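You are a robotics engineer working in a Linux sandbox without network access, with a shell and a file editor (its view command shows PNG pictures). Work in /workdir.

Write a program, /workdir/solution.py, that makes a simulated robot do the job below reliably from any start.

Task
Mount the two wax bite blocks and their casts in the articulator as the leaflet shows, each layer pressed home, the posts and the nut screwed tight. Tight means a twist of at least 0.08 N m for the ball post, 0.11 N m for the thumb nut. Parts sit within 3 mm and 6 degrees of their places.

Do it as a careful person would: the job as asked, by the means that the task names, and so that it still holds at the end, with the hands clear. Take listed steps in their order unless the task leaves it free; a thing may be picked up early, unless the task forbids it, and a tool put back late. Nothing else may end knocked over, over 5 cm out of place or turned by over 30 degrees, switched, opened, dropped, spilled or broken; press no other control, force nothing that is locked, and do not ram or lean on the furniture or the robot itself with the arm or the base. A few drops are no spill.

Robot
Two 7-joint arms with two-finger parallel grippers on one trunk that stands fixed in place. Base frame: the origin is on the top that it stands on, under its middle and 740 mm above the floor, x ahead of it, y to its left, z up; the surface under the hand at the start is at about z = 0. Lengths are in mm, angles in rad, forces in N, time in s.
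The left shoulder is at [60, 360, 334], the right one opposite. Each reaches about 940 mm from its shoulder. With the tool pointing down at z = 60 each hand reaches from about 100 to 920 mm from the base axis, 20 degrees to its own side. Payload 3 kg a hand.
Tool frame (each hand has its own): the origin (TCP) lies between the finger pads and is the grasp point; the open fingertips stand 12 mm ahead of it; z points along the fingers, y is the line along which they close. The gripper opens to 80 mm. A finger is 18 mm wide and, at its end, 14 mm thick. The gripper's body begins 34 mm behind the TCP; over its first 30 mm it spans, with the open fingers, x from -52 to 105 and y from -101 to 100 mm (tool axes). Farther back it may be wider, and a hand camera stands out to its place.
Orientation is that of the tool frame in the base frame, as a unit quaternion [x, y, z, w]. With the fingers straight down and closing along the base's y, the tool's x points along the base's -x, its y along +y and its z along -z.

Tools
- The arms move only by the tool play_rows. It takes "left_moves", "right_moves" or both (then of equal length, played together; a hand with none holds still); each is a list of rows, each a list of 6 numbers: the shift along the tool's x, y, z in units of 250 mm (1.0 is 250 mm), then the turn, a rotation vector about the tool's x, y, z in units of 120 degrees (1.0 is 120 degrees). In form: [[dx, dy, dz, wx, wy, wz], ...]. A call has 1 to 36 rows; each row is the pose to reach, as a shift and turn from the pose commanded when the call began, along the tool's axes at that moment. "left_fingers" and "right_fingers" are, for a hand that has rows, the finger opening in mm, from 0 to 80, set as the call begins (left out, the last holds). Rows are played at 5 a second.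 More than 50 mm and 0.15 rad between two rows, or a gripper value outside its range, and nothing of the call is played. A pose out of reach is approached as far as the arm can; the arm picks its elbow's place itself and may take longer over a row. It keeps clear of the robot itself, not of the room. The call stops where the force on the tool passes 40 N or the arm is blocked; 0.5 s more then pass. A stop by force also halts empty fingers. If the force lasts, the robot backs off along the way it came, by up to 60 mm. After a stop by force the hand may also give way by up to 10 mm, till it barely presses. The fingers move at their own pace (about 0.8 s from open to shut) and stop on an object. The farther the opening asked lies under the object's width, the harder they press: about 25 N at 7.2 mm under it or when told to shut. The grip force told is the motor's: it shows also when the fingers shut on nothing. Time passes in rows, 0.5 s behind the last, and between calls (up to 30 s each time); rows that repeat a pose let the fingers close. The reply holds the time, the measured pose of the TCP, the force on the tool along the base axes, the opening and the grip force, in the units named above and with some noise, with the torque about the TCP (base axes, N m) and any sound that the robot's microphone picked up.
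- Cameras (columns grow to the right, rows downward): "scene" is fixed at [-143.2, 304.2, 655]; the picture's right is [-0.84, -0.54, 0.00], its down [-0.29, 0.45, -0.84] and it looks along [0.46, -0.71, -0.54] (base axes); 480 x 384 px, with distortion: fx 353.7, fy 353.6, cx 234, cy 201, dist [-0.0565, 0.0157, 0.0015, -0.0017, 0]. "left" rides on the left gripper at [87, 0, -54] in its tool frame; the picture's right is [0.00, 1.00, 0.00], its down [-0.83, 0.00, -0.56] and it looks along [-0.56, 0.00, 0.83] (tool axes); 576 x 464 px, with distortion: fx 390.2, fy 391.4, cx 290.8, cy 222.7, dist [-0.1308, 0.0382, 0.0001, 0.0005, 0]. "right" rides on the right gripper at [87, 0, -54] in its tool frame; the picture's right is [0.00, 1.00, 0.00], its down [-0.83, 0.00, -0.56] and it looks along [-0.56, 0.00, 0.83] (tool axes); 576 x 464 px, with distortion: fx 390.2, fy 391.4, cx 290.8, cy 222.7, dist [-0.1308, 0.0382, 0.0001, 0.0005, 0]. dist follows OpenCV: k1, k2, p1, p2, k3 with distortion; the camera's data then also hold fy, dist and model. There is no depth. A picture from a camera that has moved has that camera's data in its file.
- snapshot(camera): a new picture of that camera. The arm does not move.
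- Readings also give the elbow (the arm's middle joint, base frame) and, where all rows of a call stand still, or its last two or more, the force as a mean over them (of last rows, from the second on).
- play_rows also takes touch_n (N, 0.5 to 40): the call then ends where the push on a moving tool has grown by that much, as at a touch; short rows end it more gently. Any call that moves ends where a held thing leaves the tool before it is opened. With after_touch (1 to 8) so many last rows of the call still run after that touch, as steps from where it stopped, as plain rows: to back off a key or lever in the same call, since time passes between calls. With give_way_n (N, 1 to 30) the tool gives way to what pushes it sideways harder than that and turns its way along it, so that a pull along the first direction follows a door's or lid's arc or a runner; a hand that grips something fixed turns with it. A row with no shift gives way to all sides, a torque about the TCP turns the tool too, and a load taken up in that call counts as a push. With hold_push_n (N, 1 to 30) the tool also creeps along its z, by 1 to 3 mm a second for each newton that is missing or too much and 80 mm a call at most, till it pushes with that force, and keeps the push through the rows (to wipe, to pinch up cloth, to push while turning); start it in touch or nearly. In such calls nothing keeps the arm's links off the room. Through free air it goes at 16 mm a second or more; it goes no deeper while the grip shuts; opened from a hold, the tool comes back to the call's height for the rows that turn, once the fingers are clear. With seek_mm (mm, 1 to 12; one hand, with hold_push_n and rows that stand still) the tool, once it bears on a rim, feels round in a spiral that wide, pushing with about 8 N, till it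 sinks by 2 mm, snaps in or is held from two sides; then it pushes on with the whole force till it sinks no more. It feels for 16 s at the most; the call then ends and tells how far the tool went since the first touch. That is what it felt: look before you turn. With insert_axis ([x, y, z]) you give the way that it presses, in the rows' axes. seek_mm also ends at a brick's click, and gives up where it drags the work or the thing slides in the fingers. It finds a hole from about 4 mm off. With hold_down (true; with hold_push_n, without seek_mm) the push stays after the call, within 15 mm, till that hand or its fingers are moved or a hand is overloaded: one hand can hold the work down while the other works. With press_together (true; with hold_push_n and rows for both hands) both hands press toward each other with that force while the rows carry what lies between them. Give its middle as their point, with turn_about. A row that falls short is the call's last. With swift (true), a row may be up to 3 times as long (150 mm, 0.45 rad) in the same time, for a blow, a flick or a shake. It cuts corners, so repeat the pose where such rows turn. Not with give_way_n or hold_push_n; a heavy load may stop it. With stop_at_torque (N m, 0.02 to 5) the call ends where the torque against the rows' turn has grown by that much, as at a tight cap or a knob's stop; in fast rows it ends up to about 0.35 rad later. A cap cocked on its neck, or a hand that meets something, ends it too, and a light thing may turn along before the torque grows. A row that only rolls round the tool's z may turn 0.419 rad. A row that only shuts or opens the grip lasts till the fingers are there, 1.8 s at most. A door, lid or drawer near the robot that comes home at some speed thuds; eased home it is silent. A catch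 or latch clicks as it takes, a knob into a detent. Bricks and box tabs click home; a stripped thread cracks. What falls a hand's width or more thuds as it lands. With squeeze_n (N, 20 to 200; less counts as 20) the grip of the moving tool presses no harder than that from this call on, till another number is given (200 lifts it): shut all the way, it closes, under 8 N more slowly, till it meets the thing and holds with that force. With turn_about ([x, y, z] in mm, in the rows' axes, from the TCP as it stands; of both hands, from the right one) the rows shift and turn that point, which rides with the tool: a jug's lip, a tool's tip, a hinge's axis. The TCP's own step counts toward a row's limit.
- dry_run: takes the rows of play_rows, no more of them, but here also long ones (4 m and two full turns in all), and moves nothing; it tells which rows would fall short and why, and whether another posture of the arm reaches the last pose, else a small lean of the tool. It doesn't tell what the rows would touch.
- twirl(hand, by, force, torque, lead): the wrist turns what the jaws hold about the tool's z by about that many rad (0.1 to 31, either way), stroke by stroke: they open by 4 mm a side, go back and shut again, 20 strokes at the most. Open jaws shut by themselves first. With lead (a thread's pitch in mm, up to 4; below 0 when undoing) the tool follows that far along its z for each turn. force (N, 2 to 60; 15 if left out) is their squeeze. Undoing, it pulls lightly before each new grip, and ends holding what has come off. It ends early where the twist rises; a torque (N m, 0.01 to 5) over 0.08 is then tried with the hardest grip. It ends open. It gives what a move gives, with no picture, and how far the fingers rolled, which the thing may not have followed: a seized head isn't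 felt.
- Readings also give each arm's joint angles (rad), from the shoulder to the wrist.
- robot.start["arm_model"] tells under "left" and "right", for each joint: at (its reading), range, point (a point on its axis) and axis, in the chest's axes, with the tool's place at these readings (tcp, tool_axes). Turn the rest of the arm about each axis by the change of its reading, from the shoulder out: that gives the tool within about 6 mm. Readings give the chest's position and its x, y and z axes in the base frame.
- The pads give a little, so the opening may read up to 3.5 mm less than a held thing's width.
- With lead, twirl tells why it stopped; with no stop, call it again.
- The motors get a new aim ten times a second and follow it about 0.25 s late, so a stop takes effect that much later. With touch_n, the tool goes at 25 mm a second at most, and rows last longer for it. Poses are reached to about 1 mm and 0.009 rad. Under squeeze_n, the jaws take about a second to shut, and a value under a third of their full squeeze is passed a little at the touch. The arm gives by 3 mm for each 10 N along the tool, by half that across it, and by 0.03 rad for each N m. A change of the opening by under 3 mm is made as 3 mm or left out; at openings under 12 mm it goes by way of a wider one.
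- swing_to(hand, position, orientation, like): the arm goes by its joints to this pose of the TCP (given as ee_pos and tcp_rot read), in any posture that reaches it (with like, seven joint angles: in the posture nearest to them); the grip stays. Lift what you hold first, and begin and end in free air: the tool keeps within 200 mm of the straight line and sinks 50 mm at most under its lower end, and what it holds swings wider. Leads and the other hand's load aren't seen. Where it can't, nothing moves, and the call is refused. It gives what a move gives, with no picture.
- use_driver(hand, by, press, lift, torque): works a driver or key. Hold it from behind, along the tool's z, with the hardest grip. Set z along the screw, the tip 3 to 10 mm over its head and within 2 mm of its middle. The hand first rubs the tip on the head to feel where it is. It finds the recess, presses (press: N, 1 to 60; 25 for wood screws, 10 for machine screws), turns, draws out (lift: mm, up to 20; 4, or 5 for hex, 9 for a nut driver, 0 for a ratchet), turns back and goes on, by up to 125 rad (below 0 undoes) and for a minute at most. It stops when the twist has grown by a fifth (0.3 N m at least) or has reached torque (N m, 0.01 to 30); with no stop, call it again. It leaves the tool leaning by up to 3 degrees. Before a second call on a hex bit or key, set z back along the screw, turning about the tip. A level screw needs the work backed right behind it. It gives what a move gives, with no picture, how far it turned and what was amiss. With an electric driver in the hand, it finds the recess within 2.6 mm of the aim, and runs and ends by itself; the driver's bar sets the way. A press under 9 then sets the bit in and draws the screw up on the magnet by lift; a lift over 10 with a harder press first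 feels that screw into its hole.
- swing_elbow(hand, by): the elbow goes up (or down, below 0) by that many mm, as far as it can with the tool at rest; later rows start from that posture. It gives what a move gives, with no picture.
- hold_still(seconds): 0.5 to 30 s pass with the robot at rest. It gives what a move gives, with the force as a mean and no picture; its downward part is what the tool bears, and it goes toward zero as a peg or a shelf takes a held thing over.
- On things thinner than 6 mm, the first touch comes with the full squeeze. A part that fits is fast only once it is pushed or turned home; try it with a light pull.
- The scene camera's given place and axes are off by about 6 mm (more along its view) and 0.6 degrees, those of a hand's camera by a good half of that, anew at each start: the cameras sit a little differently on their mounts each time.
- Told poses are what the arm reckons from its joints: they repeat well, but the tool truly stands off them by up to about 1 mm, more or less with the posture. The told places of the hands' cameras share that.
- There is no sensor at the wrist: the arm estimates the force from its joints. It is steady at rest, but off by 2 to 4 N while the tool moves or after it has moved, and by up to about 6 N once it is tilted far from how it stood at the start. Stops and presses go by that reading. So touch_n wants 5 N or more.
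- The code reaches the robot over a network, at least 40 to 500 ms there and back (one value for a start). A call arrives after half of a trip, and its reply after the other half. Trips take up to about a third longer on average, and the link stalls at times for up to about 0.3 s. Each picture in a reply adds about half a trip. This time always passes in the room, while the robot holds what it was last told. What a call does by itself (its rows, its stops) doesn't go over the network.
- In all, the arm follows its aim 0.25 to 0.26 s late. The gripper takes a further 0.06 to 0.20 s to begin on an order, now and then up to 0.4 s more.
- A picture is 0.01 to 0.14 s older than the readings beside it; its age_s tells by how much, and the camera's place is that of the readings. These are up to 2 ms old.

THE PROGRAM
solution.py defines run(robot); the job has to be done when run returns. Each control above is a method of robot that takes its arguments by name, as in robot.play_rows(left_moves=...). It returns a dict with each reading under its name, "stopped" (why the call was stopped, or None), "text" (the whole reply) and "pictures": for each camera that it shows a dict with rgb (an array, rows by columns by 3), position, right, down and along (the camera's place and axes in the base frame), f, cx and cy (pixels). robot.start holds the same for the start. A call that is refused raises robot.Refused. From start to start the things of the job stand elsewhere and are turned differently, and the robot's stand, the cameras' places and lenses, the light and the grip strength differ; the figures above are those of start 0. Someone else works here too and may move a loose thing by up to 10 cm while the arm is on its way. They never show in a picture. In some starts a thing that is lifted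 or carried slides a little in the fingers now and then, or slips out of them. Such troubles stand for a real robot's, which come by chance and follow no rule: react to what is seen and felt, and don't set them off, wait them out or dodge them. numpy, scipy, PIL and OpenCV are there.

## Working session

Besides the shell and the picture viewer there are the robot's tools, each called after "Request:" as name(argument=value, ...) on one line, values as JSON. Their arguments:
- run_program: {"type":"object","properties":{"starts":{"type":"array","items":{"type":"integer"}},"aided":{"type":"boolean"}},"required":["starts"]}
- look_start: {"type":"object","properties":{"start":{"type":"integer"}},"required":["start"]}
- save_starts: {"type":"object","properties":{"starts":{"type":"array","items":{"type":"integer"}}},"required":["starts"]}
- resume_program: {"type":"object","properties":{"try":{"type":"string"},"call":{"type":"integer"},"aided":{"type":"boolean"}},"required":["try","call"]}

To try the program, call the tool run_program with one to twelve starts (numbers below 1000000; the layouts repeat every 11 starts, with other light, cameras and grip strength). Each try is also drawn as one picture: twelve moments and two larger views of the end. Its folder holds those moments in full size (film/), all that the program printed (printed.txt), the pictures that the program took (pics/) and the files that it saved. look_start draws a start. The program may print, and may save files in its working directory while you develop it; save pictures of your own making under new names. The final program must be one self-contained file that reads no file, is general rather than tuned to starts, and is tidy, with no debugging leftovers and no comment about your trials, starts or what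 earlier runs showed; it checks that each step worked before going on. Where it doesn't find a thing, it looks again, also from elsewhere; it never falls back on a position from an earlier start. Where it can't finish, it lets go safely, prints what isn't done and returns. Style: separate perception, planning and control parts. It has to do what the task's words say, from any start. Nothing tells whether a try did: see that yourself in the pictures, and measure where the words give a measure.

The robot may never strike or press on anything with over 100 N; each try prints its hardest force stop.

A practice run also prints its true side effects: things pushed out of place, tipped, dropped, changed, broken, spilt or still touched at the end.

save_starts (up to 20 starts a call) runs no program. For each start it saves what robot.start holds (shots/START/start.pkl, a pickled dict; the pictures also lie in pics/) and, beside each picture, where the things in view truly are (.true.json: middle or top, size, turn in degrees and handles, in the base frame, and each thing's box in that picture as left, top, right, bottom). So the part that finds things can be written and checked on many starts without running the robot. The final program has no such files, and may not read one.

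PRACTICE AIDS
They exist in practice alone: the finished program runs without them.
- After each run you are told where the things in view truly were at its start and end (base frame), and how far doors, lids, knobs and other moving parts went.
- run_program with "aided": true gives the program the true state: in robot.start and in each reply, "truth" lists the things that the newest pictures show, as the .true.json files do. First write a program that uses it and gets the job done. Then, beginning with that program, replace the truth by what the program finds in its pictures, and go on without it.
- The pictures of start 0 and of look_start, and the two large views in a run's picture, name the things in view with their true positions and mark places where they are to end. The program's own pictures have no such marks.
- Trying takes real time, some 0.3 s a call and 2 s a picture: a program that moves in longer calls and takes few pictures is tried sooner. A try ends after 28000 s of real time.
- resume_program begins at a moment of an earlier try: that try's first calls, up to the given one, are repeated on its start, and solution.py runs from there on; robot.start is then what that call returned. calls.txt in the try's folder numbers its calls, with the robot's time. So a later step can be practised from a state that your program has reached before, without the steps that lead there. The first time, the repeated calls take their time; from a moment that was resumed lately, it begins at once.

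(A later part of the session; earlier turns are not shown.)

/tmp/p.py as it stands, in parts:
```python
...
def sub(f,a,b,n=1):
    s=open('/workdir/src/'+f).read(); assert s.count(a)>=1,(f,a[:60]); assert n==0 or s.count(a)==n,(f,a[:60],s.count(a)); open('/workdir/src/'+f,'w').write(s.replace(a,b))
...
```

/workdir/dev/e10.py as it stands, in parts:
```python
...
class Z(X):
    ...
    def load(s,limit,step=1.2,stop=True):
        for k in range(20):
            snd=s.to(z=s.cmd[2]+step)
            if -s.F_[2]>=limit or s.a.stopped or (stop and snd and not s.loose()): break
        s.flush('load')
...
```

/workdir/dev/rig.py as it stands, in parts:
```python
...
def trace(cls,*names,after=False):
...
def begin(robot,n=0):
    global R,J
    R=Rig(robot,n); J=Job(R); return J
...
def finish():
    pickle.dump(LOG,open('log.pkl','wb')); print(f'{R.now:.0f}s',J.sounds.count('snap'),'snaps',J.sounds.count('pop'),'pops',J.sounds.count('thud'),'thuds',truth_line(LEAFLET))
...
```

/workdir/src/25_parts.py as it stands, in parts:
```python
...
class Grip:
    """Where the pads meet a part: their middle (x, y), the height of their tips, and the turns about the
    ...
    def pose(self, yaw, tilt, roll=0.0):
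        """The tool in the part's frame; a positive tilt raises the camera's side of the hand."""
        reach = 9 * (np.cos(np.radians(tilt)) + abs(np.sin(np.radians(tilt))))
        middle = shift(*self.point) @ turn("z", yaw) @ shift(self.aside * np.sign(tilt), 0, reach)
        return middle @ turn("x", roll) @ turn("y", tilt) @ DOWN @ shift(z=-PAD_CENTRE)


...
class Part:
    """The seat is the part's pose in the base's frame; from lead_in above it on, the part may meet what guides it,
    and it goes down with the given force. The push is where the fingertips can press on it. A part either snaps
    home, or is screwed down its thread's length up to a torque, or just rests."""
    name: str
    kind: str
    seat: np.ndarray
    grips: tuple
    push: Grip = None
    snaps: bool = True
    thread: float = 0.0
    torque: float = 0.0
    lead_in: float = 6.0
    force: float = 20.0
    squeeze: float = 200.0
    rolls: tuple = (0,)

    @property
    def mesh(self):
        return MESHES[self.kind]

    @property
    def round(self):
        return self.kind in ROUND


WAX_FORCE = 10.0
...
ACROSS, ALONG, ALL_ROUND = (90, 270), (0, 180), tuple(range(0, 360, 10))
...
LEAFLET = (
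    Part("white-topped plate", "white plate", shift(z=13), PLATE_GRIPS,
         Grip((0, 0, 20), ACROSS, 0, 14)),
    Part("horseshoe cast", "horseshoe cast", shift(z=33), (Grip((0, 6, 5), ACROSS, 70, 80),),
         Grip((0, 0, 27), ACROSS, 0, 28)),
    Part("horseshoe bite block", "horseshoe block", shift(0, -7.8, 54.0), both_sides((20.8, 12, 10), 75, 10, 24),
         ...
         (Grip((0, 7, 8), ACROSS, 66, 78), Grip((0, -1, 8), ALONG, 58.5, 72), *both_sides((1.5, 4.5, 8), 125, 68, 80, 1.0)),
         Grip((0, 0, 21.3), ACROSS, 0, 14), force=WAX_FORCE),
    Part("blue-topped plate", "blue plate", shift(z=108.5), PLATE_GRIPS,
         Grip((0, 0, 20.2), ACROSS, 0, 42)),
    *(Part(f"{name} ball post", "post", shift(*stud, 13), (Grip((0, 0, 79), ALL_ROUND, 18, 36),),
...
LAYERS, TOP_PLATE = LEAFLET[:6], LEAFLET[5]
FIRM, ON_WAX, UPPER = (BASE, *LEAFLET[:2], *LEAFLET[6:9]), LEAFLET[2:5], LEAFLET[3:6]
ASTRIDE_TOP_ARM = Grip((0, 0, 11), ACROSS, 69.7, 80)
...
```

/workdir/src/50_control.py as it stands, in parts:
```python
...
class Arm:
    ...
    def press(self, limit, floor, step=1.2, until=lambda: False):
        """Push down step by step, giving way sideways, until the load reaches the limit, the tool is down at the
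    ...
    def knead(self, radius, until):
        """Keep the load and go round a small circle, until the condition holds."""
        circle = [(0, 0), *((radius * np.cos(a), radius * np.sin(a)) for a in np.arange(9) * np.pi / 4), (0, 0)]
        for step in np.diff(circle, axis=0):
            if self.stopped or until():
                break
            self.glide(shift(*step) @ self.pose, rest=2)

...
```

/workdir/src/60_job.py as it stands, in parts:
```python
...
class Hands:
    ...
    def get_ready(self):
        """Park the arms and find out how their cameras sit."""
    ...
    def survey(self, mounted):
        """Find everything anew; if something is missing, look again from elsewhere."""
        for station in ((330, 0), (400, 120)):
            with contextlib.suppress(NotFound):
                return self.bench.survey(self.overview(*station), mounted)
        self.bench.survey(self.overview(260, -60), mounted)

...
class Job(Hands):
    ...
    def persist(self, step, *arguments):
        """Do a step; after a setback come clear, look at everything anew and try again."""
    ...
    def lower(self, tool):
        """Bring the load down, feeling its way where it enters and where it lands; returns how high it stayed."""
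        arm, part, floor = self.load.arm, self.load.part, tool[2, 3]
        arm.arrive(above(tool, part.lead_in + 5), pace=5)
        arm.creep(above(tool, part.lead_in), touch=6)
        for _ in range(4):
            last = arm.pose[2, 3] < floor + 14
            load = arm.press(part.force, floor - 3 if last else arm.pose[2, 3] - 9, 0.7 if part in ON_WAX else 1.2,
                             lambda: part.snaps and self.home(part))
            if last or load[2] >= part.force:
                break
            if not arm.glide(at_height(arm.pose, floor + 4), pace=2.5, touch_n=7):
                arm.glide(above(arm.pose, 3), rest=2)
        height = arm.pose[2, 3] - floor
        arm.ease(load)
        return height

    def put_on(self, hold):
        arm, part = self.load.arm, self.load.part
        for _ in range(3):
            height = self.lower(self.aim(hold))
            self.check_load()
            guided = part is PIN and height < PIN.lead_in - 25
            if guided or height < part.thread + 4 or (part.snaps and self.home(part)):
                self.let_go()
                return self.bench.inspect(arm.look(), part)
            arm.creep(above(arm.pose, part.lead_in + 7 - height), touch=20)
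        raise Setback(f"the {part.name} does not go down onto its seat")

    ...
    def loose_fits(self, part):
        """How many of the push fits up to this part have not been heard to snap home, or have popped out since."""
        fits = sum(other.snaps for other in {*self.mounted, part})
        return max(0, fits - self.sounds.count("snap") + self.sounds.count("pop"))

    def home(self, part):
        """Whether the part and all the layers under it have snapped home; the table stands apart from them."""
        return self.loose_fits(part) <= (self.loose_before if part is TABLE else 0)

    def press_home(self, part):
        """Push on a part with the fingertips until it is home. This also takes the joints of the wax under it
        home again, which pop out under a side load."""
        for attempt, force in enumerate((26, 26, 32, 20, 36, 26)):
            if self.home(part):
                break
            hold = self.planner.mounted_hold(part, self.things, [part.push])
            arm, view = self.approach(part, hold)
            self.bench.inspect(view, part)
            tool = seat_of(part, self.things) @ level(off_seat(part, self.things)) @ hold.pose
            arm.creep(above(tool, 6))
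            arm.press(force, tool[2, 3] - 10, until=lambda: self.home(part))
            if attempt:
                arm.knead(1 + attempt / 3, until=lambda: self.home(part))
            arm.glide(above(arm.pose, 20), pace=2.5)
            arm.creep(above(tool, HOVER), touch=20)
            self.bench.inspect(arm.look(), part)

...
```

```bash
cd /workdir; cat /tmp/v.py; sed -n 225,270p runs/073_start60/calls.txt | cut -c1-200; ls runs/073_start60/pics | tail -42 | head -20; cat src/20_models.py | head -102
```

```text
import pickle,sys; sys.path.insert(0,'/workdir/dev')
from show import sheet
L=pickle.load(open(f'/workdir/runs/{sys.argv[1]}/log.pkl','rb')); idx=[int(a) for a in sys.argv[2:]] or range(len(L))
print(len(L),[l['n'] for l in L])
sheet([L[i]['pic']['rgb'][...,:3] for i in idx],2,'/tmp/a.png')
225 407.1 s play_rows
226 410.3 s play_rows
227 412.7 s play_rows
228 416.8 s swing_to
229 418.6 s play_rows
230 418.9 s dry_run
231 419.2 s snapshot
232 421.7 s play_rows
233 422.0 s snapshot
234 423.9 s play_rows
235 425.3 s play_rows
236 426.9 s play_rows
237 428.4 s play_rows
238 429.8 s play_rows
239 431.2 s play_rows
240 432.4 s play_rows
241 434.0 s play_rows
242 434.3 s snapshot
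243 436.0 s play_rows
244 436.3 s snapshot
245 438.1 s play_rows
246 439.6 s play_rows
247 441.0 s play_rows
248 442.5 s play_rows
249 443.9 s play_rows
250 445.1 s play_rows
251 446.8 s play_rows
252 447.1 s snapshot
253 448.8 s play_rows
254 449.1 s snapshot
255 450.9 s play_rows
256 452.4 s play_rows
257 454.0 s play_rows
258 455.4 s play_rows
259 456.9 s play_rows
260 458.1 s play_rows
261 459.7 s play_rows
262 461.7 s play_rows
263 464.3 s play_rows
264 465.0 s dry_run
265 467.2 s play_rows
266 469.4 s play_rows
267 470.8 s play_rows
268 476.3 s play_rows
269 478.3 s play_rows
270 481.7 s play_rows
283_left.json
283_left.png
291_left.json
291_left.png
293_left.json
293_left.png
316_left.json
316_left.png
318_left.json
318_left.png
320_left.json
320_left.png
323_right.json
323_right.png
325_right.json
325_right.png
327_right.json
327_right.png
331_left.json
331_left.png


# ----------------------------------------------------------------------------------------------
# The kit. In a part's frame x runs across, y to the rear and z up from where the part rests.
# ----------------------------------------------------------------------------------------------

KEYS = ((18, 13), (-18, 13), (0, -16))
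STUDS = ((50, 64), (-50, 64))
PEG = (0, -68)
PLATE_OUTLINE = mirrored([(0, -29), (15.3, -27.9), (24.1, -24.9), (30.1, -19.9), (33.7, -12.8), (34.9, 0),
                          (33.7, 12.8), (30.1, 19.9), (24.1, 24.9), (15.3, 27.9), (0, 29)])
CAST_OUTLINE = mirrored([(0, -30.4), (19, -24.9), (33, 2), (33, 20), (25, 28.5)])
CAST_ARCH = [(0, -22), (8.5, -18.4), (15, -9.6), (19.6, 1), (22, 11), (23.5, 23.5)]
WAX_ARCH = [(0, -15.2), (7.6, -12), (14.3, -4.6), (18.7, 5.3), (21.6, 15.5), (23.5, 27.4)]


def keys(z, places=KEYS):
    return [lathe([(3.5, z), (3.2, z + 2.5), (2, z + 5)], x, y, 10) for x, y in places]


def spot(radius, z, x=0, y=0):
    return lathe([(radius, z), (radius, z + 0.05)], x, y, 12)


def heel(side):
    angles = np.arange(8) * np.pi / 4
    return [np.c_[side * (x + half_width * np.cos(angles)), np.full(8, y), z + half_height * np.sin(angles)]
            for x, half_width, y, z, half_height in ((23.1, 13.2, 21, 15.1, 7.6), (23.8, 9.9, 29, 14.6, 4.9),
                                                     (24.2, 5.5, 33.6, 11.6, 5.5))]


MESHES = {
    "base": Mesh(
        slab(rounded(mirrored([(22, -90), (40, -20), (40, 35), (66, 46), (66, 80)]), 4), 3.5, 13, (0, 60)),
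        spot(6.8, 13), *keys(13), lathe([(3.9, 13), (3.6, 16), (2.2, 19)], *PEG, 10),
        *[lathe([(3, 13), (3, 21.5), (2, 22.5)], x, y, 10) for x, y in STUDS]),
    "white plate": Mesh(prism(PLATE_OUTLINE, [(1, 0), (1, 6.5), (0.93, 13.5), (0.99, 19), (0.985, 20)]), *keys(20)),
    "horseshoe cast": Mesh(
        prism(CAST_OUTLINE, [(1, 0), (1, 6.8)]), heel(1), heel(-1),
        sweep(CAST_ARCH, [(8.2, 6.6), (12.8, 14.9), (12.1, 17.6), (-7.9, 19.8), (-12.2, 15), (-8.1, 6.7)]),
        sweep(CAST_ARCH, [(6.4, 19.4), (4.8, 24.9), (3, 26.4), (-3.8, 26.4), (-4.3, 25.3), (-7.7, 19.6)], 0.9, 17)),
    "horseshoe block": Mesh(
        sweep(WAX_ARCH, [(9.3, 0.9), (8.3, 5.8), (-7.9, 6.5), (-9.6, 1.2)]),
        sweep(WAX_ARCH, [(8.2, 5.8), (5.7, 13), (5.9, 17), (4.4, 20.2), (-5, 20.2), (-6.4, 17), (-6, 12), (-8, 5.8)], 0.93)),
    "palate block": Mesh(
        sweep(WAX_ARCH, [(9.3, 20.1), (7, 15.5), (-6.1, 11.8), (-9.5, 19.7)]),
        sweep(WAX_ARCH, [(6.7, 15.5), (4.9, 3.2), (4.2, 0.8), (-4.6, 0.8), (-6.4, 3.5), (-6.6, 13.1)], 0.94),
        [np.c_[np.array([15.1, 6.3, -6.3, -15.1]) * scale, np.full(4, y), [19.2, 20, 20, 19.2]]
         for scale, y in ((0.3, -8), (1, 26))]),
    "keyed cast": Mesh(
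        prism(CAST_OUTLINE, [(1, 8.8), (1, 21.3)]), *keys(21.3),
        sweep([(0, -20), (7, -17.5), (13, -11), (17.5, -2), (20.5, 9), (22, 21)],
              [(6.5, 8.8), (4.5, 2), (0, 0), (-4.5, 2), (-6.5, 8.8)], 1, 11)),
    "blue plate": Mesh(
        prism(PLATE_OUTLINE, [(0.99, 0), (1, 1.5), (1, 6.5), (0.91, 10), (0.99, 14.8)]),
        prism(PLATE_OUTLINE, [(1, 14.8), (1, 20.2)]), *keys(20.2, [(0, 18)]),
        lathe([(3, 20.2), (3, 36), (2, 37)], sides=10)),
    "post": Mesh(lathe([(9, 0), (9, 66), (9.4, 66.5), (9.4, 93), (3, 101), (3, 107), (4.3, 108.5), (5, 111),
                        (4.3, 113.5), (2.5, 115.3), (0.5, 116)])),
    "incisal table": Mesh(lathe([(14.7, 0), (14.5, 9.5), (16, 9.6), (16, 13)], sides=28)),
    "top arm": Mesh(
        slab(rounded(mirrored([(12, -81), (16, -30), (16, 40), (62, 52), (62, 76)]), 3), 9.2, 17, (0, 60)),
        *[spot(3.4, 17, 0, y) for y in (0, 18, PEG[1])], lathe([(8.8, 0), (8.8, 9.2)], *PEG, 12),
        *[lathe([(10.2, 0), (10.2, 9.2)], x, y, 12) for x, y in STUDS]),
    "thumb nut": Mesh(lathe([(8, 0), (8, 4), (13.1, 4.1), (13.1, 14.8)], sides=24), spot(3.2, 14.8)),
    "incisal pin": Mesh(lathe([(0.8, 0), (2.9, 5), (2.9, 113), (7, 113.1), (7, 127)], sides=14)),
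    "rack": Mesh(block((-22, 22), (-78, 78), (0, 34))),
}


# ----------------------------------------------------------------------------------------------
# The hand, in the tool frame
# ----------------------------------------------------------------------------------------------

DOWN = turn("y", 180)
PAD_CENTRE = 3.0
PALM_BOXES = np.array([
    ((-19, -100, -60), (19, 100, -35)), ((-25, -102, -112), (25, 102, -60)), ((-31, -45, -112), (31, 45, -60)),
    ((-52, -19, -84), (0, 19, -45)), ((-47, -30, -190), (47, 30, -110)), ((-33, -47, -190), (33, 47, -110)),
    ((-38, -93, -162), (38, 0, -112)), ((-6, 0, -127), (6, 104, -110))], float)
CAMERA_BOXES = np.array([
    ((0, -8, -100), (55, 8, -78)), ((55, -8, -90), (80, 8, -66)),
    ((76, -18, -84), (105, 18, -47)), ((100, -18, -76), (114, 18, -58))], float)
HAND_BOXES = np.vstack([PALM_BOXES, CAMERA_BOXES])
FINGER_PAD = ((8.7, 0.1, 9.6, -5.6), (8.5, 0.2, 9.6, 9.7), (5.8, 0.2, 10.2, 11.9))
FINGER_BACK = ((8.8, 9.6, 14.4, -5.8), (8.7, 9.5, 14.3, 8.5), (7.3, 9.8, 14.5, 10.8))
FINGER_SHANK = ((10, 23, 33, -34), (9.2, 8.2, 15.5, -5.9))


def finger_mesh(opening, pieces=(FINGER_PAD, FINGER_BACK, FINGER_SHANK)):
    return Mesh(*[[[(x, side * (opening / 2 + y), z) for x, y in ((w, inner), (w, outer), (-w, outer), (-w, inner))]
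                   for w, inner, outer, z in piece] for piece in pieces for side in (1, -1)])


def finger_boxes(opening):
    one = np.array([((-9, 0, -6), (9, 14.5, 12)), ((-10, 8, -20), (10, 24, -6)), ((-10, 16, -34), (10, 33, -20))])
    one = one + (0, opening / 2, 0)
    return np.vstack([one, np.sort(one * (1, -1, 1), axis=1)])


def gripper_boxes(opening):
    return np.vstack([HAND_BOXES, finger_boxes(opening)])
```

```bash
cd /workdir; cat dev/show.py | head -60; python3 -c "
import pickle
L=pickle.load(open('runs/073_start60/log.pkl','rb'))
print([(i,l['n']) for i,l in enumerate(L) if 215<l['n']<262])
for l in L:
    if l['n'] in (222,231,233,242):
        print(l['n'],[t for t in l['truth'] if 'post' in t['name'] and 'holder' not in t['name'] or 'base' in t['name']])
"
```

```text
import pickle,sys,numpy as np,cv2
from PIL import Image
def crop(l,c,size):
    p=l['pic']; d=np.array(c)-p['position']; z=d@p['along']
    u=d@p['right']/z*p['f']+p['cx']; v=d@p['down']/z*p['f']+p['cy']; r=size/2/z*p['f']
    s=380/(2*r)
    M=np.array([[-s,0,190+s*u],[0,-s,190+s*v]])
    return cv2.warpAffine(p['rgb'],M,(380,380),flags=cv2.INTER_CUBIC)
def sheet(ims,cols,out):
    ims=list(ims)
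    while len(ims)%cols: ims.append(np.zeros_like(ims[0]))
    Image.fromarray(np.vstack([np.hstack(ims[i:i+cols]) for i in range(0,len(ims),cols)])).save(out)
if __name__=='__main__':
    log=pickle.load(open('runs/006_start3/log.pkl','rb'))
    ims=[]
    for n,c,s in(('white-topped mounting plate',[158,-108,13],100),('horseshoe master cast',[320,-16,14],100),('horseshoe bite block',[461,-2,10],90)):
        L=[(i,l) for i,l in enumerate(log) if l['tag']==n]
        print(n,[(i,np.round(l['pic']['along'],1).tolist()) for i,l in L])
        ims+=[crop(l,c,s) for i,l in (L[:1]+L[-4:])]
    sheet(ims,5,'/tmp/a.png')
[(35, 216), (36, 222), (37, 231), (38, 233), (39, 242), (40, 244), (41, 252), (42, 254)]
222 [{'name': 'articulator base', 'centre': [303.0, -149.0, 12.0], 'size': [132.0, 170.0, 23.0], 'yaw': -89.0, 'tilt': 0, 'foot_top_z': [0.0, 23.0]}, {'name': 'ball post', 'centre': [265.0, -376.0, 64.0], 'size': [18.0, 18.0, 116.0], 'yaw': 88.0, 'tilt': 0, 'foot_top_z': [6.0, 122.0]}, {'name': 'ball post', 'centre': [320.0, -378.0, 64.0], 'size': [18.0, 18.0, 116.0], 'yaw': 88.0, 'tilt': 0, 'foot_top_z': [6.0, 122.0]}]
231 [{'name': 'articulator base', 'centre': [303.0, -149.0, 12.0], 'size': [132.0, 170.0, 23.0], 'yaw': -89.0, 'tilt': 0, 'foot_top_z': [0.0, 23.0]}, {'name': 'ball post', 'centre': [374.0, -198.0, 111.0], 'size': [18.0, 18.0, 116.0], 'yaw': -109.0, 'tilt': 0, 'foot_top_z': [54.0, 169.0]}, {'name': 'ball post', 'centre': [320.0, -378.0, 64.0], 'size': [18.0, 18.0, 116.0], 'yaw': 88.0, 'tilt': 0, 'foot_top_z': [6.0, 122.0]}]
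233 [{'name': 'articulator base', 'centre': [303.0, -149.0, 12.0], 'size': [132.0, 170.0, 23.0], 'yaw': -89.0, 'tilt': 0, 'foot_top_z': [0.0, 23.0]}, {'name': 'ball post', 'centre': [374.0, -198.0, 88.0], 'size': [18.0, 18.0, 116.0], 'yaw': -109.0, 'tilt': 0, 'foot_top_z': [30.0, 146.0]}, {'name': 'ball post', 'centre': [320.0, -378.0, 64.0], 'size': [18.0, 18.0, 116.0], 'yaw': 88.0, 'tilt': 0, 'foot_top_z': [6.0, 122.0]}]
242 [{'name': 'articulator base', 'centre': [303.0, -149.0, 12.0], 'size': [132.0, 170.0, 23.0], 'yaw': -89.0, 'tilt': 0, 'foot_top_z': [0.0, 23.0]}, {'name': 'ball post', 'centre': [375.0, -199.0, 84.0], 'size': [18.0, 18.0, 116.0], 'yaw': -108.0, 'tilt': 0, 'foot_top_z': [26.0, 141.0]}, {'name': 'ball post', 'centre': [320.0, -378.0, 64.0], 'size': [18.0, 18.0, 116.0], 'yaw': 88.0, 'tilt': 0, 'foot_top_z': [6.0, 122.0]}]
```

```bash
cd /workdir; sed -n '/===== thumb nut/,$p' runs/073_start61/trace.txt | cut -c1-220 | head -12; echo; sed -n '/===== top arm/,$p' runs/073_start65/trace.txt | grep -v 'fit measure_held' | cut -c1-240 | head -50
```

```text
[491 1178s] ===== thumb nut
[491 1178s] towards_mounting thumb nut . -> <thumb nut inf - > - @None>
[491 1178s] SETBACK there is no room to take the thumb nut and put it on
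[491 1178s] come_clear
[492 1194s] survey (white-topped plate, horseshoe cast, horseshoe bite block, palate bite block, keyed cast, blue-topped plate, first ball post, second ball post, incisal table, top arm)
[506 1216s] ===== thumb nut
[506 1216s] towards_mounting thumb nut . -> <thumb nut inf - > - @None>
[506 1216s] SETBACK there is no room to take the thumb nut and put it on
[506 1216s] come_clear
[506 1216s] survey (white-topped plate, horseshoe cast, horseshoe bite block, palate bite block, keyed cast, blue-topped plate, first ball post, second ball post, incisal table, top arm)
[520 1256s] ===== thumb nut
[520 1256s] towards_mounting thumb nut . -> <thumb nut inf - > - @None>

[417 1021s] ===== top arm
[417 1021s] towards_mounting top arm . -> <top arm 3.2 l w32 y270 t18 r0 > l w32 y270 t18 r0 @[ 291.3 -169.2  119.   -95.     0. ]>
[417 1021s] take top arm l w32 y270 t18 r0
[424 1036s]      fit locate s=0.97 n=559 d=[-0.8  0.2 -0.2 -0.1 -0.   0.3]
[427 1044s]    grasp w=31.6 f=30.1
[431 1054s] put_on l w32 y270 t18 r0
[434 1057s]      fit locate_articulator s=0.83 n=316 d=[-0.  -0.8 -0.1  0.  -0.1 -0.5]
[445 1075s]    press over floor 7.6:1(1) 7.2:1(1) 5.5:0(1) 4.4:2(1) 3.3:1(1) 1.8:2(1) 0.8:2(1) -0.2:3(1)
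[452 1085s]    press over floor 6.2:0(0) 4.8:1(0) 3.5:2(2) 3.4:4(3) 3.1:5(1) 2.8:7(3)
[453 1087s] lower [ 313.9 -171.4  144.2  175.   162.1] -> -0.15
[456 1092s]      fit locate_articulator s=0.82 n=451 d=[-0.7  0.  -0.3  0.1 -0.   0. ]
[456 1092s]      fit locate s=0.86 n=534 d=[ 0.1 -1.7  0.6 -2.8  0.3  0. ]
[456 1092s] inspect top arm [ 0.4 -2.4  0.8 -0.2  2.9]
[456 1092s] TRUE whip 0,0,0 y0 | horc 1,0,0 y0 | horb 0,-0,-1 y0 | palb -1,-0,0 y3 | keyc -2,1,-0 y0 | blup -2,-0,-0 y0 | posp -0,1,0 | posp -0,0,0 | inct 1,1,0 | topa -0,-1,-0 y0 loose 0
[456 1092s] ===== thumb nut
[456 1092s] towards_mounting thumb nut . -> <thumb nut 0.0 l w26 y270 t0 r0 > l w26 y240 t0 r0 @[ 290.6 -168.5  136.4  -95.5    0. ]>
[456 1092s] take thumb nut l w26 y270 t0 r0
[461 1109s]      fit locate s=0.95 n=145 d=[ 0.2  0.3 -0.2  0.   0.   0. ]
[464 1118s]    grasp w=24.9 f=29.5
[468 1128s] put_on l w26 y240 t0 r0
[471 1131s]      fit locate_articulator s=0.67 n=984 d=[ 0.8 -1.2 -0.1  0.  -0.1  0. ]
[477 1141s]    press over floor 12.3:2(0) 12.3:4(0) 12.3:6(1)
[478 1142s] lower [ 289.  -168.9  154.    32.7  179. ] -> 9.32
[481 1147s]      fit locate_articulator s=0.71 n=968 d=[ 0.2  0.5 -0.3  0.1 -0.1 -0.1]
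[481 1147s]      fit locate s=0.31 n=150 d=[-0.6  0.1  4.7 -0.1  0.8  0. ]
[481 1147s] SETBACK the thumb nut is not where it was
[481 1147s] come_clear
[481 1147s] survey (white-topped plate, horseshoe cast, horseshoe bite block, palate bite block, keyed cast, blue-topped plate, first ball post, second ball post, incisal table, top arm)
[496 1176s] ===== thumb nut
[496 1176s] towards_mounting thumb nut . -> <thumb nut inf - > - @None>
[496 1176s] SETBACK there is no room to take the thumb nut and put it on
[496 1176s] come_clear
[496 1176s] survey (white-topped plate, horseshoe cast, horseshoe bite block, palate bite block, keyed cast, blue-topped plate, first ball post, second ball post, incisal table, top arm)
[510 1220s] ===== thumb nut
[510 1220s] towards_mounting thumb nut . -> <thumb nut inf - > - @None>
[510 1220s] SETBACK there is no room to take the thumb nut and put it on
[510 1220s] come_clear
[510 1220s] survey (white-topped plate, horseshoe cast, horseshoe bite block, palate bite block, keyed cast, blue-topped plate, first ball post, second ball post, incisal table, top arm)
[524 1263s] ===== thumb nut
[524 1263s] towards_mounting thumb nut . -> <thumb nut inf - > - @None>
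[524 1263s] SETBACK there is no room to take the thumb nut and put it on
[524 1263s] come_clear
[524 1263s] survey (white-topped plate, horseshoe cast, horseshoe bite block, palate bite block, keyed cast, blue-topped plate, first ball post, second ball post, incisal table, top arm)
[538 1306s] ===== thumb nut
[538 1306s] towards_mounting thumb nut . -> <thumb nut inf - > - @None>
[538 1306s] SETBACK there is no room to take the thumb nut and put it on
[538 1306s] come_clear
[538 1306s] survey (white-topped plate, horseshoe cast, horseshoe bite block, palate bite block, keyed cast, blue-topped plate, first ball post, second ball post, incisal table, top arm)
[552 1350s] ===== thumb nut
[552 1350s] towards_mounting thumb nut . -> <thumb nut inf - > - @None>
```

```bash
cd /workdir; grep -n 'TRUE' runs/073_start64/trace.txt | tail -6 | cut -c1-250; sed -n '/===== top arm/,$p' runs/073_start64/trace.txt | grep -v 'fit measure_held' | cut -c1-240 | head -36
```

```text
128:[177 267s] TRUE whip 0,0,0 y0 | horc 1,0,0 y0 | horb 0,-0,0 y0 | palb 0,-0,0 y2 loose 0
157:[208 310s] TRUE whip 0,0,0 y0 | horc 1,0,0 y0 | horb 0,-1,-1 y0 | palb 0,-1,0 y2 | keyc -0,-1,-0 y0 loose 0
211:[354 499s] TRUE whip 0,0,0 y0 | horc -0,-0,0 y0 | horb 0,-0,0 y-1 | palb -2,-2,0 y1 | keyc -1,-1,1 y-2 | blup -1,-1,0 y-2 loose 0
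291:[502 863s] TRUE whip 0,0,-0 y0 | horc -0,-0,-0 y0 | horb 0,-1,-0 y-1 | palb -2,-2,-0 y1 | keyc -1,-1,1 y-1 | blup -1,-2,0 y-1 | posp 0,-0,-0 loose 0
335:[604 1156s] TRUE whip 0,0,-0 y0 | horc -0,-0,-0 y0 | horb 0,-0,-0 y-1 | palb -2,-1,-0 y1 | keyc -1,-1,1 y-2 | blup -1,-1,0 y-1 | posp 0,-0,-0 | posp 0,0,-0 loose 0
352:[637 1222s] TRUE whip -1,-0,-0 y0 | horc -0,-0,-0 y0 | horb -1,-0,-0 y-1 | palb -2,-2,-0 y1 | keyc -2,-1,1 y-1 | blup -2,-1,0 y-1 | posp 0,-0,-0 | posp -1,-1,-0 | inct -0,-1,-0 loose 0
[637 1222s] ===== top arm
[637 1222s] towards_mounting top arm . -> <top arm 0.0 l w32 y270 t0 r0 > l w32 y270 t0 r0 @[ 292.4 -157.4  118.6  -96.2    0. ]>
[637 1222s] take top arm l w32 y270 t0 r0
[644 1235s]      fit locate s=0.80 n=670 d=[-0.9 -0.8 -0.1 -0.1 -0.  -0.1]
[647 1242s]    grasp w=31.5 f=29.7
[652 1252s] put_on l w32 y270 t0 r0
[655 1255s]      fit locate_articulator s=0.71 n=744 d=[ 2.3 -1.   0.3 -0.   0.  -0.4]
[661 1262s]    press over floor 7.4:1(0) 7.4:4(0) 7.3:6(0)
[662 1263s] lower [ 313.9 -162.3  142.2   85.1  179.2] -> 16.70
[666 1266s]      fit locate_articulator s=0.67 n=755 d=[-0.3  0.   0.3 -0.  -0.   0. ]
[673 1275s]    press over floor 8.5:1(1) 8.4:3(1) 8.4:6(0) 8.4:8(1)
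[674 1276s] lower [ 314.  -162.   142.2   47.2  179.3] -> 16.81
[678 1279s]      fit locate_articulator s=0.65 n=776 d=[ 0.  -0.2  0.1 -0.  -0.  -0. ]
[683 1286s]    press over floor 8.5:3(0) 8.3:6(1)
[684 1286s] lower [ 313.8 -161.9  142.    48.5  179.4] -> 16.88
[685 1288s] SETBACK the top arm does not go down onto its seat
[685 1288s] come_clear
[686 1290s] set_down [ 138.7 -112.    -0.1   -1.3    0. ] l w32 y270 t0 r0
[696 1306s]    press over floor 7.4:0(1) 5.7:1(0) 4.4:0(0) 4.3:1(1) 4.2:7(2)
[700 1315s] survey (white-topped plate, horseshoe cast, horseshoe bite block, palate bite block, keyed cast, blue-topped plate, first ball post, second ball post, incisal table)
[715 1332s] ===== top arm
[715 1332s] towards_mounting top arm . -> <top arm 0.0 l w32 y270 t0 r0 > l w32 y270 t0 r0 @[ 291.6 -157.6  119.9  -96.9    0.2]>
[715 1332s] take top arm l w32 y270 t0 r0
[721 1351s]      fit locate s=0.81 n=668 d=[ 0.  -1.   0.  -0.1 -0.   0.1]
[724 1357s]    grasp w=31.5 f=30.0
[728 1367s] put_on l w32 y270 t0 r0
[731 1369s]      fit locate_articulator s=0.67 n=783 d=[ 1.4 -0.6  0.1 -0.  -0.   0.3]
[736 1376s]    press over floor 8.7:1(0) 8.7:4(1) 8.7:6(1)
[737 1377s] lower [ 313.7 -162.1  141.8  145.   179.3] -> 16.97
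[741 1380s]      fit locate_articulator s=0.66 n=772 d=[ 0.1  0.   0.3 -0.  -0.   0. ]
[747 1387s]    press over floor 8.4:3(1) 8.3:5(1) 8.3:7(1)
[748 1389s] lower [ 313.8 -162.2  142.   142.9  179.5] -> 16.73
[752 1391s]      fit locate_articulator s=0.66 n=770 d=[-0.1  0.1  0.3 -0.  -0.  -0. ]
[759 1400s]    press over floor 8.2:2(1) 8.2:3(1) 8.2:5(0) 8.1:7(0)
[760 1401s] lower [ 313.8 -162.1  142.   147.8  179.6] -> 16.63
[761 1403s] SETBACK the top arm does not go down onto its seat
```

```bash
cd /workdir; ls dev/ /tmp/src_* -d; ls dev; cat > /tmp/snd.py <<'E'
import sys,re,glob
for pat in sys.argv[1:]:
  for d in sorted(glob.glob(f'/workdir/runs/{pat}*')):
    try: L=open(d+'/trace.txt').read().splitlines()
    except: continue
    out=[];
    for l in L:
        m=re.search(r'===== (.*)',l)
        if m: out.append('\n   '+''.join(w[0] for w in m.group(1).split())+':' if 0 else ' |'+m.group(1).split()[0][:3]+m.group(1).split()[-1][0]+':')
        if 'press_home' in l and 0: out.append('H')
        if 'press over floor' in l:
            f=[int(x) for x in re.findall(r':(-?\d+)\(',l)]; out.append(f'[{max(f)}]')
        if 'heard' in l: out.append(''.join({'snap':'s','pop':'P','thud':'T','crack':'C'}[w] for w in re.findall('snap|pop|thud|crack',l.split('heard')[1])))
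        if 'SETBACK' in l: out.append('!')
    print(d.split('/')[-1][:11],''.join(out)[:330])
E
python3 /tmp/snd.py 05 06 073
```

```text
/tmp/src_032
/tmp/src_034
/tmp/src_041
/tmp/src_065
/tmp/src_072
dev/
__pycache__
ba.py
core.py
data.py
det.py
det2.py
e1.py
e10.py
e11.py
e2.py
e3.py
e4.py
e5.py
e6.py
e7.py
e8.py
e9.py
feas.py
finger.pkl
hand.py
kin.py
layouts.py
lib0.py
lib1.py
lib2.py
rig.py
shapes.pkl
shapes.py
sheet.py
show.py
stub.py
survey_data.py
why.py
050_start56 P
051_start57 PsP
052_start56 PPssPPs
053_start57 PPssPPssPPssPPssP
054_start56 P
055_start57 P
056_start56 PPsPs
057_start56 PsP
058_start57 P
059_start57 PPPs
060_start57 Ps
061_start57 PPs
062_start57 PT
063_start57 
064_start57 s
065_start57 s
066_start57  |thun:PsP |incp:[1][7]
067_start57 PsP
068_start57 P
069_start57 P
073_start60  |whip:s[17] |horc:s[12] |horb:s[2] |palb:s[4] |keyc:s[7] |blup:Pss[19]Ps |firp:[5][6][6]!T!!!!
073_start61  |whip:s[21] |horc:[9]s[14] |horb:s[1] |palb:s[2] |keyc:s[0] |blup:s[14]Ps |firp:[5] |secp:[7] |inct:!s[17] |topa:[2][6] |thun:! |thun:! |thun:! |thun:! |thun:! |thun:! |thun:! |thun:!
073_start62  |whip:s[13] |horc:s[13] |horb:s[10] |palb:! |palb:s[3] |keyc:s[2] |blup:s[20] |firp:[8] |secp:[6] |inct:s[17] |topa:[1][7] |thun:[5]PsPs |incp:[-1][5]
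073_start63 [6] |whip:s[16] |horc:s[11] |horb:s[1] |palb:s[1] |keyc:s[0] |blup:Pss[15] |firp:[6] |secp:[7] |inct:[29]s[18] |topa:[2][8] |thun:P[10]PssPP[18]sP[17]sPPsss[18]PsP[21]PPssPP[22]sss[16] |incp:[1][5]
073_start64  |whip:[21]s[18] |horc:s[16] |horb:s[1] |palb:s[3] |keyc:s[4] |blup:Ps[22][27][26][33]PPss[20]Pss |firp:[6][6][6]! |firp:[6] |secp:[6][5] |inct:s[18] |topa:[6][8][6]![7] |topa:[6][7][7]![7] |topa:T!! |topa:[8][7][7]![6] |topa:[10][9][9]![7] |topa:[7][7][6]![6] |topa:[7][9][8]![8] |topa:[7][8][8]![7]
073_start65  |whip:s[8] |horc:s[14] |horb:s[0] |palb:[6]s[0] |keyc:s[2] |blup:PssPPss[19] |firp:[6] |secp:[5] |inct:s[20] |topa:[3][7] |thun:[6]! |thun:! |thun:! |thun:! |thun:! |thun:! |thun:! |thun:!
073_start66 [6] |whip:s[14] |horc:s[18] |horb:s[1] |palb:s[2] |keyc:sP[11][28][28][32][22][37][28]! |keyc:[11][27][26][37][20][38][28]! |keyc:[11][27][26][35][22][37][30]! |keyc:[11][28][26][37][20][34][27]! |keyc:[12][27][26][34][23][36][28]! |keyc:[12][26][27][33][21][32][28]! |keyc:[10][26][29][32][21][37][27]!!! |keyc:[12][27][27][32][2
073_start67  |whip:! |whip:s[18] |horc:s[14] |horb:s[2] |palb:s[3] |keyc:sP[12][28][27][34][22][36][27]! |keyc:[12][28][26][33][20][37][27]! |keyc:[11][28][27][33][21][36][26]! |keyc:[12][26][28][33][21][39][28]! |keyc:[10][30][27][34][22][38][26]! |keyc:[11][27][27][33][21][37][28]! |keyc:[10][29][27][33][22][36][26]! |keyc:[11][29][27][33
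```

```bash
cd /workdir; head -c 300 dev/e{1,2,3,4,5,6,7,9}.py | grep -v '^import\|^from\|^$' | cut -c1-200 | head -50; for s in 66 67; do sed -n '/===== keyed cast/,/press_home/p' runs/073_start$s/trace.txt | head -20| grep -v 'fit ' | cut -c1-200; done; for s in 64 65 63; do sed -n '/===== blue/,/press_home/p' runs/073_start$s/trace.txt | head -24| grep -v 'fit ' | cut -c1-200; done
```

```text
==> dev/e1.py <==
def run(robot):
    print(os.getcwd(), os.listdir('.'), os.path.exists('/workdir/dev'))
    a=Arm(robot,'right'); l=Arm(robot,'left')
    o=l.move([400,300,350],DOWN)
    print(o['text']); print(o.keys(), o['pictures'].keys())
    R=ry(-22)@DOWN
    a.move([400,-400,350],DOWN)
    for z,x in ((200,6
==> dev/e2.py <==
np.set_printoptions(precision=2,suppress=True,linewidth=200)
def run(robot):
    a=Arm(robot,'right'); l=Arm(robot,'left')
    a.move([400,-500,300],DOWN)
    def rep(tag):
        print(tag,a.pose()[0],a.last['right_
==> dev/e3.py <==
np.set_printoptions(precision=2,suppress=True,linewidth=200)
def boxpts(x,y,z,st=12):
    g=[np.linspace(a,b,max(2,int((b-a)/st)+1)) for a,b in (x,y,z)]
    return np.stack(np.meshgrid(*g),-1).reshape(-1,3)
HAND=np.vs
==> dev/e4.py <==
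np.set_printoptions(precision=2,suppress=True,linewidth=200)
def boxpts(x,y,z,st=12):
    g=[np.linspace(a,b,max(2,int((b-a)/st)+1)) for a,b in (x,y,z)]
    return np.stack(np.meshgrid(*g),-1).reshape(-1,3)
HAND=np.vs
==> dev/e5.py <==
# name, centre offset y in stack frame, grasp y, grasp z, guess of bottom z when home
L=[('white-topped mounting plate',0,0,17,12),('horseshoe master cast',1,12,19,32),('horseshoe bite block',-3.5,12,16,52),
   ('palate bite block',-3.
==> dev/e6.py <==
def run(robot):
    a=A(robot,'right'); l=A(robot,'left'); l.move([400,300,350],DOWN); a.last=l.last
    a.see('scene')
    def trial(n,tag,off,yaw,w,sq,tilt=0):
        p,R=a.frame(n); G=R@rz(yaw)@ry(tilt)@DOWN; g=p+R@off
        prin
==> dev/e7.py <==
def run(robot):
    j=begin(robot); n=int(os.getcwd().split('start')[-1])//11%4
    for arm in sorted(j.arms.values(), key=lambda arm: -arm.pose[0, 3]):
        arm.glide(at_height(arm.pose, max(arm.pose[2, 3], 380))); arm.sw
==> dev/e9.py <==
class Y(X):
    def __init__(s,robot):
        super().__init__(robot,'left',LEAFLET[1:6]); j=s.j; a=s.a; restore(j,'043_start57',10); s.n=len(j.sounds)
        j.things[NUT]=above(seat_of(NUT,j.things),5.5); a.glide(above(a.pose,50)); s.turned=0
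    def loose(s): return s.j.loose_l
[181 301s] ===== keyed cast
[181 301s] towards_mounting keyed cast . -> <keyed cast 0.0 r w66 y90 t0 r0 > r w66 y90 t0 r0 @[ 406.7 -452.2   87.6  -91.9    0. ]>
[181 301s] take keyed cast r w66 y90 t0 r0
[189 318s]    grasp w=65.6 f=30.8
[193 325s] put_on r w66 y90 t0 r0
[208 342s]    ! heard: snap, pop
[215 350s]    press over floor 9.2:0(0) 8.0:-1(0) 7.7:-0(0) 7.0:-0(1) 5.6:-1(0) 5.7:-1(0) 4.3:0(0) 4.3:-0(0) 2.9:-0(1) 2.8:-1(1) 2.7:3(1) 2.7:3(1) 2.6:6(2) 2.6:6(2) 2.6:9(3) 2.6:11(2)
[216 352s] lower [ 415.7 -453.4  107.9  138.1  179.9] -> -0.37
[219 357s] inspect keyed cast [-0.5 -0.3 -0.1  0.5  0.5]
[219 357s] press_home keyed cast
[403 595s] ===== keyed cast
[403 595s] towards_mounting keyed cast . -> <keyed cast 0.0 r w66 y90 t0 r0 > r w66 y90 t0 r0 @[ 407.7 -453.3   87.6  -91.6    0.1]>
[403 595s] take keyed cast r w66 y90 t0 r0
[170 290s] ===== keyed cast
[170 290s] towards_mounting keyed cast . -> <keyed cast 1.3 l w58 y0 t0 r0 > l w58 y0 t0 r0 @[ 258.5 -170.8   87.4  -93.2    0. ]>
[170 290s] take keyed cast l w58 y0 t0 r0
[178 306s]    grasp w=58.6 f=28.3
[182 314s] put_on l w58 y0 t0 r0
[197 331s]    ! heard: snap, pop
[204 340s]    press over floor 8.9:0(0) 8.1:0(0) 6.7:0(1) 6.9:0(1) 5.3:0(1) 5.4:0(1) 4.8:2(0) 4.8:2(0) 3.5:2(0) 3.4:4(1) 3.4:4(1) 3.4:6(2) 3.3:7(1) 3.3:7(1) 3.3:10(2) 3.3:12(1)
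[205 341s] lower [ 258.2 -171.8  107.9  152.7  179.5] -> 0.32
[208 346s] inspect keyed cast [-0.3  0.2  0.3  0.   0.5]
[208 346s] press_home keyed cast
[419 640s] ===== keyed cast
[419 640s] towards_mounting keyed cast . -> <keyed cast 0.0 l w58 y0 t0 r0 > l w58 y0 t0 r0 @[ 255.8 -170.6   87.9  -93.2    0. ]>
[419 640s] take keyed cast l w58 y0 t0 r0
[422 657s]    ! refused swing_to: it found no way there; nothing moved
[208 310s] ===== blue-topped plate
[208 310s] towards_mounting blue-topped plate . -> <blue-topped plate 0.2 l w58 y0 t0 r0 > l w58 y0 t0 r0 @[ 291.5 -159.7  108.8  -96.1    0. ]>
[208 310s] take blue-topped plate l w58 y0 t0 r0
[215 324s]    grasp w=57.7 f=29.3
[219 331s] put_on l w58 y0 t0 r0
[229 342s]    ! heard: pop
[236 350s]    ! heard: snap
[240 355s]    press over floor 8.5:-0(1) 7.5:1(1) 6.6:2(2) 4.6:-1(1) 4.4:2(2) 4.4:4(2) 4.3:7(3) 4.4:9(3) 4.3:12(2) 4.2:14(1) 3.3:13(1) 3.3:15(2) 3.3:17(1) 3.3:18(1) 3.2:22(0)
[241 357s] lower [ 291.3 -160.6  124.4 -108.   179.7] -> 0.20
[244 362s] inspect blue-topped plate [-0.9 -0.8  0.1 -0.3  0.1]
[244 362s] press_home blue-topped plate
[201 384s] ===== blue-topped plate
[201 384s] towards_mounting blue-topped plate . -> <blue-topped plate 0.2 l w58 y0 t-7 r0 > l w58 y0 t-7 r0 @[ 289.  -170.6  109.7  -94.8    0. ]>
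[201 384s] take blue-topped plate l w58 y0 t-7 r0
[208 402s]    grasp w=57.7 f=30.2
[212 410s] put_on l w58 y0 t-7 r0
[223 426s]    ! heard: pop
[224 428s]    ! heard: snap
[231 438s]    ! heard: snap, pop, pop
[232 440s]    ! heard: snap, snap
[232 440s]    press over floor 7.4:1(1) 6.4:-0(3) 5.5:0(4) 4.7:0(5) 4.8:3(4) 4.8:5(3) 4.7:7(2) 4.7:9(2) 4.6:11(3) 4.7:13(1) 4.7:14(1) 4.3:18(1) 3.2:17(1) 3.2:19(1)
[233 442s] lower [ 289.5 -170.9  124.8  -97.4  173.3] -> 0.19
[236 447s] inspect blue-topped plate [-1.2  0.1  0.2 -0.1  0.2]
[236 447s] press_home blue-topped plate
[208 414s] ===== blue-topped plate
[208 414s] towards_mounting blue-topped plate . -> <blue-topped plate 1.5 r w68 y325 t0 r0 > r w68 y325 t0 r0 @[ 398.3 -476.2  108.4  -88.1    0. ]>
[208 414s] take blue-topped plate r w68 y325 t0 r0
[216 431s]    grasp w=68.2 f=44.3
[220 439s] put_on r w68 y325 t0 r0
[230 454s]    ! heard: pop
[231 456s]    ! heard: snap
[236 464s]    ! heard: snap
[236 464s]    press over floor 7.9:0(0) 6.6:-0(1) 5.6:-0(2) 4.1:1(1) 4.0:3(1) 4.0:6(2) 3.9:9(3) 3.8:10(1) 3.8:13(2) 2.8:15(3)
[237 465s] lower [ 397.8 -476.8  124.9 -129.2  179.4] -> -0.16
[240 471s] inspect blue-topped plate [-0.2 -1.1  0.6 -0.4  0.6]
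[240 471s] press_home blue-topped plate
```

```bash
cd /workdir; cp -r src /tmp/src_077; cat /tmp/p.py; cat dev/core.py; cat > /tmp/e.py <<'E'
import sys; sys.path.insert(0,'/tmp')
from p import *
sub('src/25_parts.py','''    and it goes down with the given force. The push''','''    and it goes down with the given force, or is let go within its drop of the seat, so as to settle without a side
    load on the wax under it. The push''')
sub('src/25_parts.py','''    force: float = 20.0
''','''    force: float = 20.0
    drop: float = 0.0
''')
sub('src/25_parts.py','Grip((0, 0, 21.3), ACROSS, 0, 14), force=WAX_FORCE),','Grip((0, 0, 21.3), ACROSS, 0, 14), force=4, drop=3.0),')
sub('src/25_parts.py','Grip((0, 0, 20.2), ACROSS, 0, 42)),','Grip((0, 0, 20.2), ACROSS, 0, 42), force=4, drop=4.6),')
sub('src/60_job.py','''            load = arm.press(part.force, floor - 3 if last else arm.pose[2, 3] - 9, 0.7 if part in ON_WAX else 1.2,
''','''            load = arm.press(part.force, floor + (part.drop or -3) if last else arm.pose[2, 3] - 9, 0.7 if part in ON_WAX else 1.2,
''')
sub('src/60_job.py','if guided or height < part.thread + 4 or','if guided or height < max(part.thread + 4, part.drop + 0.5) or')
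sub('src/60_job.py','enumerate((26, 26, 32, 20, 36, 26))','enumerate((26, 32))')
sub('src/60_job.py','''            if attempt:
                arm.knead(1 + attempt / 3, until=lambda: self.home(part))
''','')
sub('src/25_parts.py','LEAFLET[2:5], LEAFLET[3:6]','LEAFLET[2:6], LEAFLET[3:6]')
E
python3 /tmp/e.py; grep -n ON_WAX src/*.py; cat > solution.py <<'E'
import sys; sys.path.insert(0,'/workdir/dev')
from rig import *
import rig
def run(robot):
    j=begin(robot)
    try:
        j.get_ready(); j.survey([])
        for part in LEAFLET[:6]:
            j.persist(j.mount,part); j.mounted.append(part); j.loose_before=j.loose_fits(part)
    except Exception: traceback.print_exc(file=OUT); print(traceback.format_exc()[-400:])
    finally: finish()
E
```

```text
import re
def sub(f,a,b,n=1):
    s=open('/workdir/src/'+f).read(); assert s.count(a)>=1,(f,a[:60]); assert n==0 or s.count(a)==n,(f,a[:60],s.count(a)); open('/workdir/src/'+f,'w').write(s.replace(a,b))
def cut(f,start,end,new):
    s=open('/workdir/src/'+f).read(); i=s.index(start); j=s.index(end,i) if end else len(s); open('/workdir/src/'+f,'w').write(s[:i]+new+s[j:])
import glob
for _f in sorted(glob.glob('/workdir/src/*.py')):
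    exec(compile(open(_f).read(),_f,'exec'))
src/25_parts.py:96:FIRM, ON_WAX, UPPER = (BASE, *LEAFLET[:2], *LEAFLET[6:9]), LEAFLET[2:5], LEAFLET[3:6]
src/60_job.py:318:            load = arm.press(part.force, floor - 3 if last else arm.pose[2, 3] - 9, 0.7 if part in ON_WAX else 1.2,Traceback (most recent call last):
  File "/tmp/e.py", line 3, in <module>
    sub('src/25_parts.py','''    and it goes down with the given force. The push''','''    and it goes down with the given force, or is let go within its drop of the seat, so as to settle without a side
    ~~~^^^^^^^^^^^^^^^^^^^^^^^^^^^^^^^^^^^^^^^^^^^^^^^^^^^^^^^^^^^^^^^^^^^^^^^^^^^^^^^^^^^^^^^^^^^^^^^^^^^^^^^^^^^^^^^^^^^^^^^^^^^^^^^^^^^^^^^^^^^^^^^^^^^^^^^^^^^^^^^^^^^^^^^^^^^^^^^^^^^^^^^^^^^^^^^^^^^
        load on the wax under it. The push''')
        ^^^^^^^^^^^^^^^^^^^^^^^^^^^^^^^^^^^^^^
  File "/tmp/p.py", line 3, in sub
    s=open('/workdir/src/'+f).read(); assert s.count(a)>=1,(f,a[:60]); assert n==0 or s.count(a)==n,(f,a[:60],s.count(a)); open('/workdir/src/'+f,'w').write(s.replace(a,b))
      ~~~~^^^^^^^^^^^^^^^^^^^
FileNotFoundError: [Errno 2] No such file or directory: '/workdir/src/src/25_parts.py'
```

```bash
cd /workdir; sed -i "s#'src/#'#" /tmp/e.py; python3 /tmp/e.py; python3 -c "
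import sys; sys.path.insert(0,'dev'); import core; print('ok')"
```

```text
ok
```

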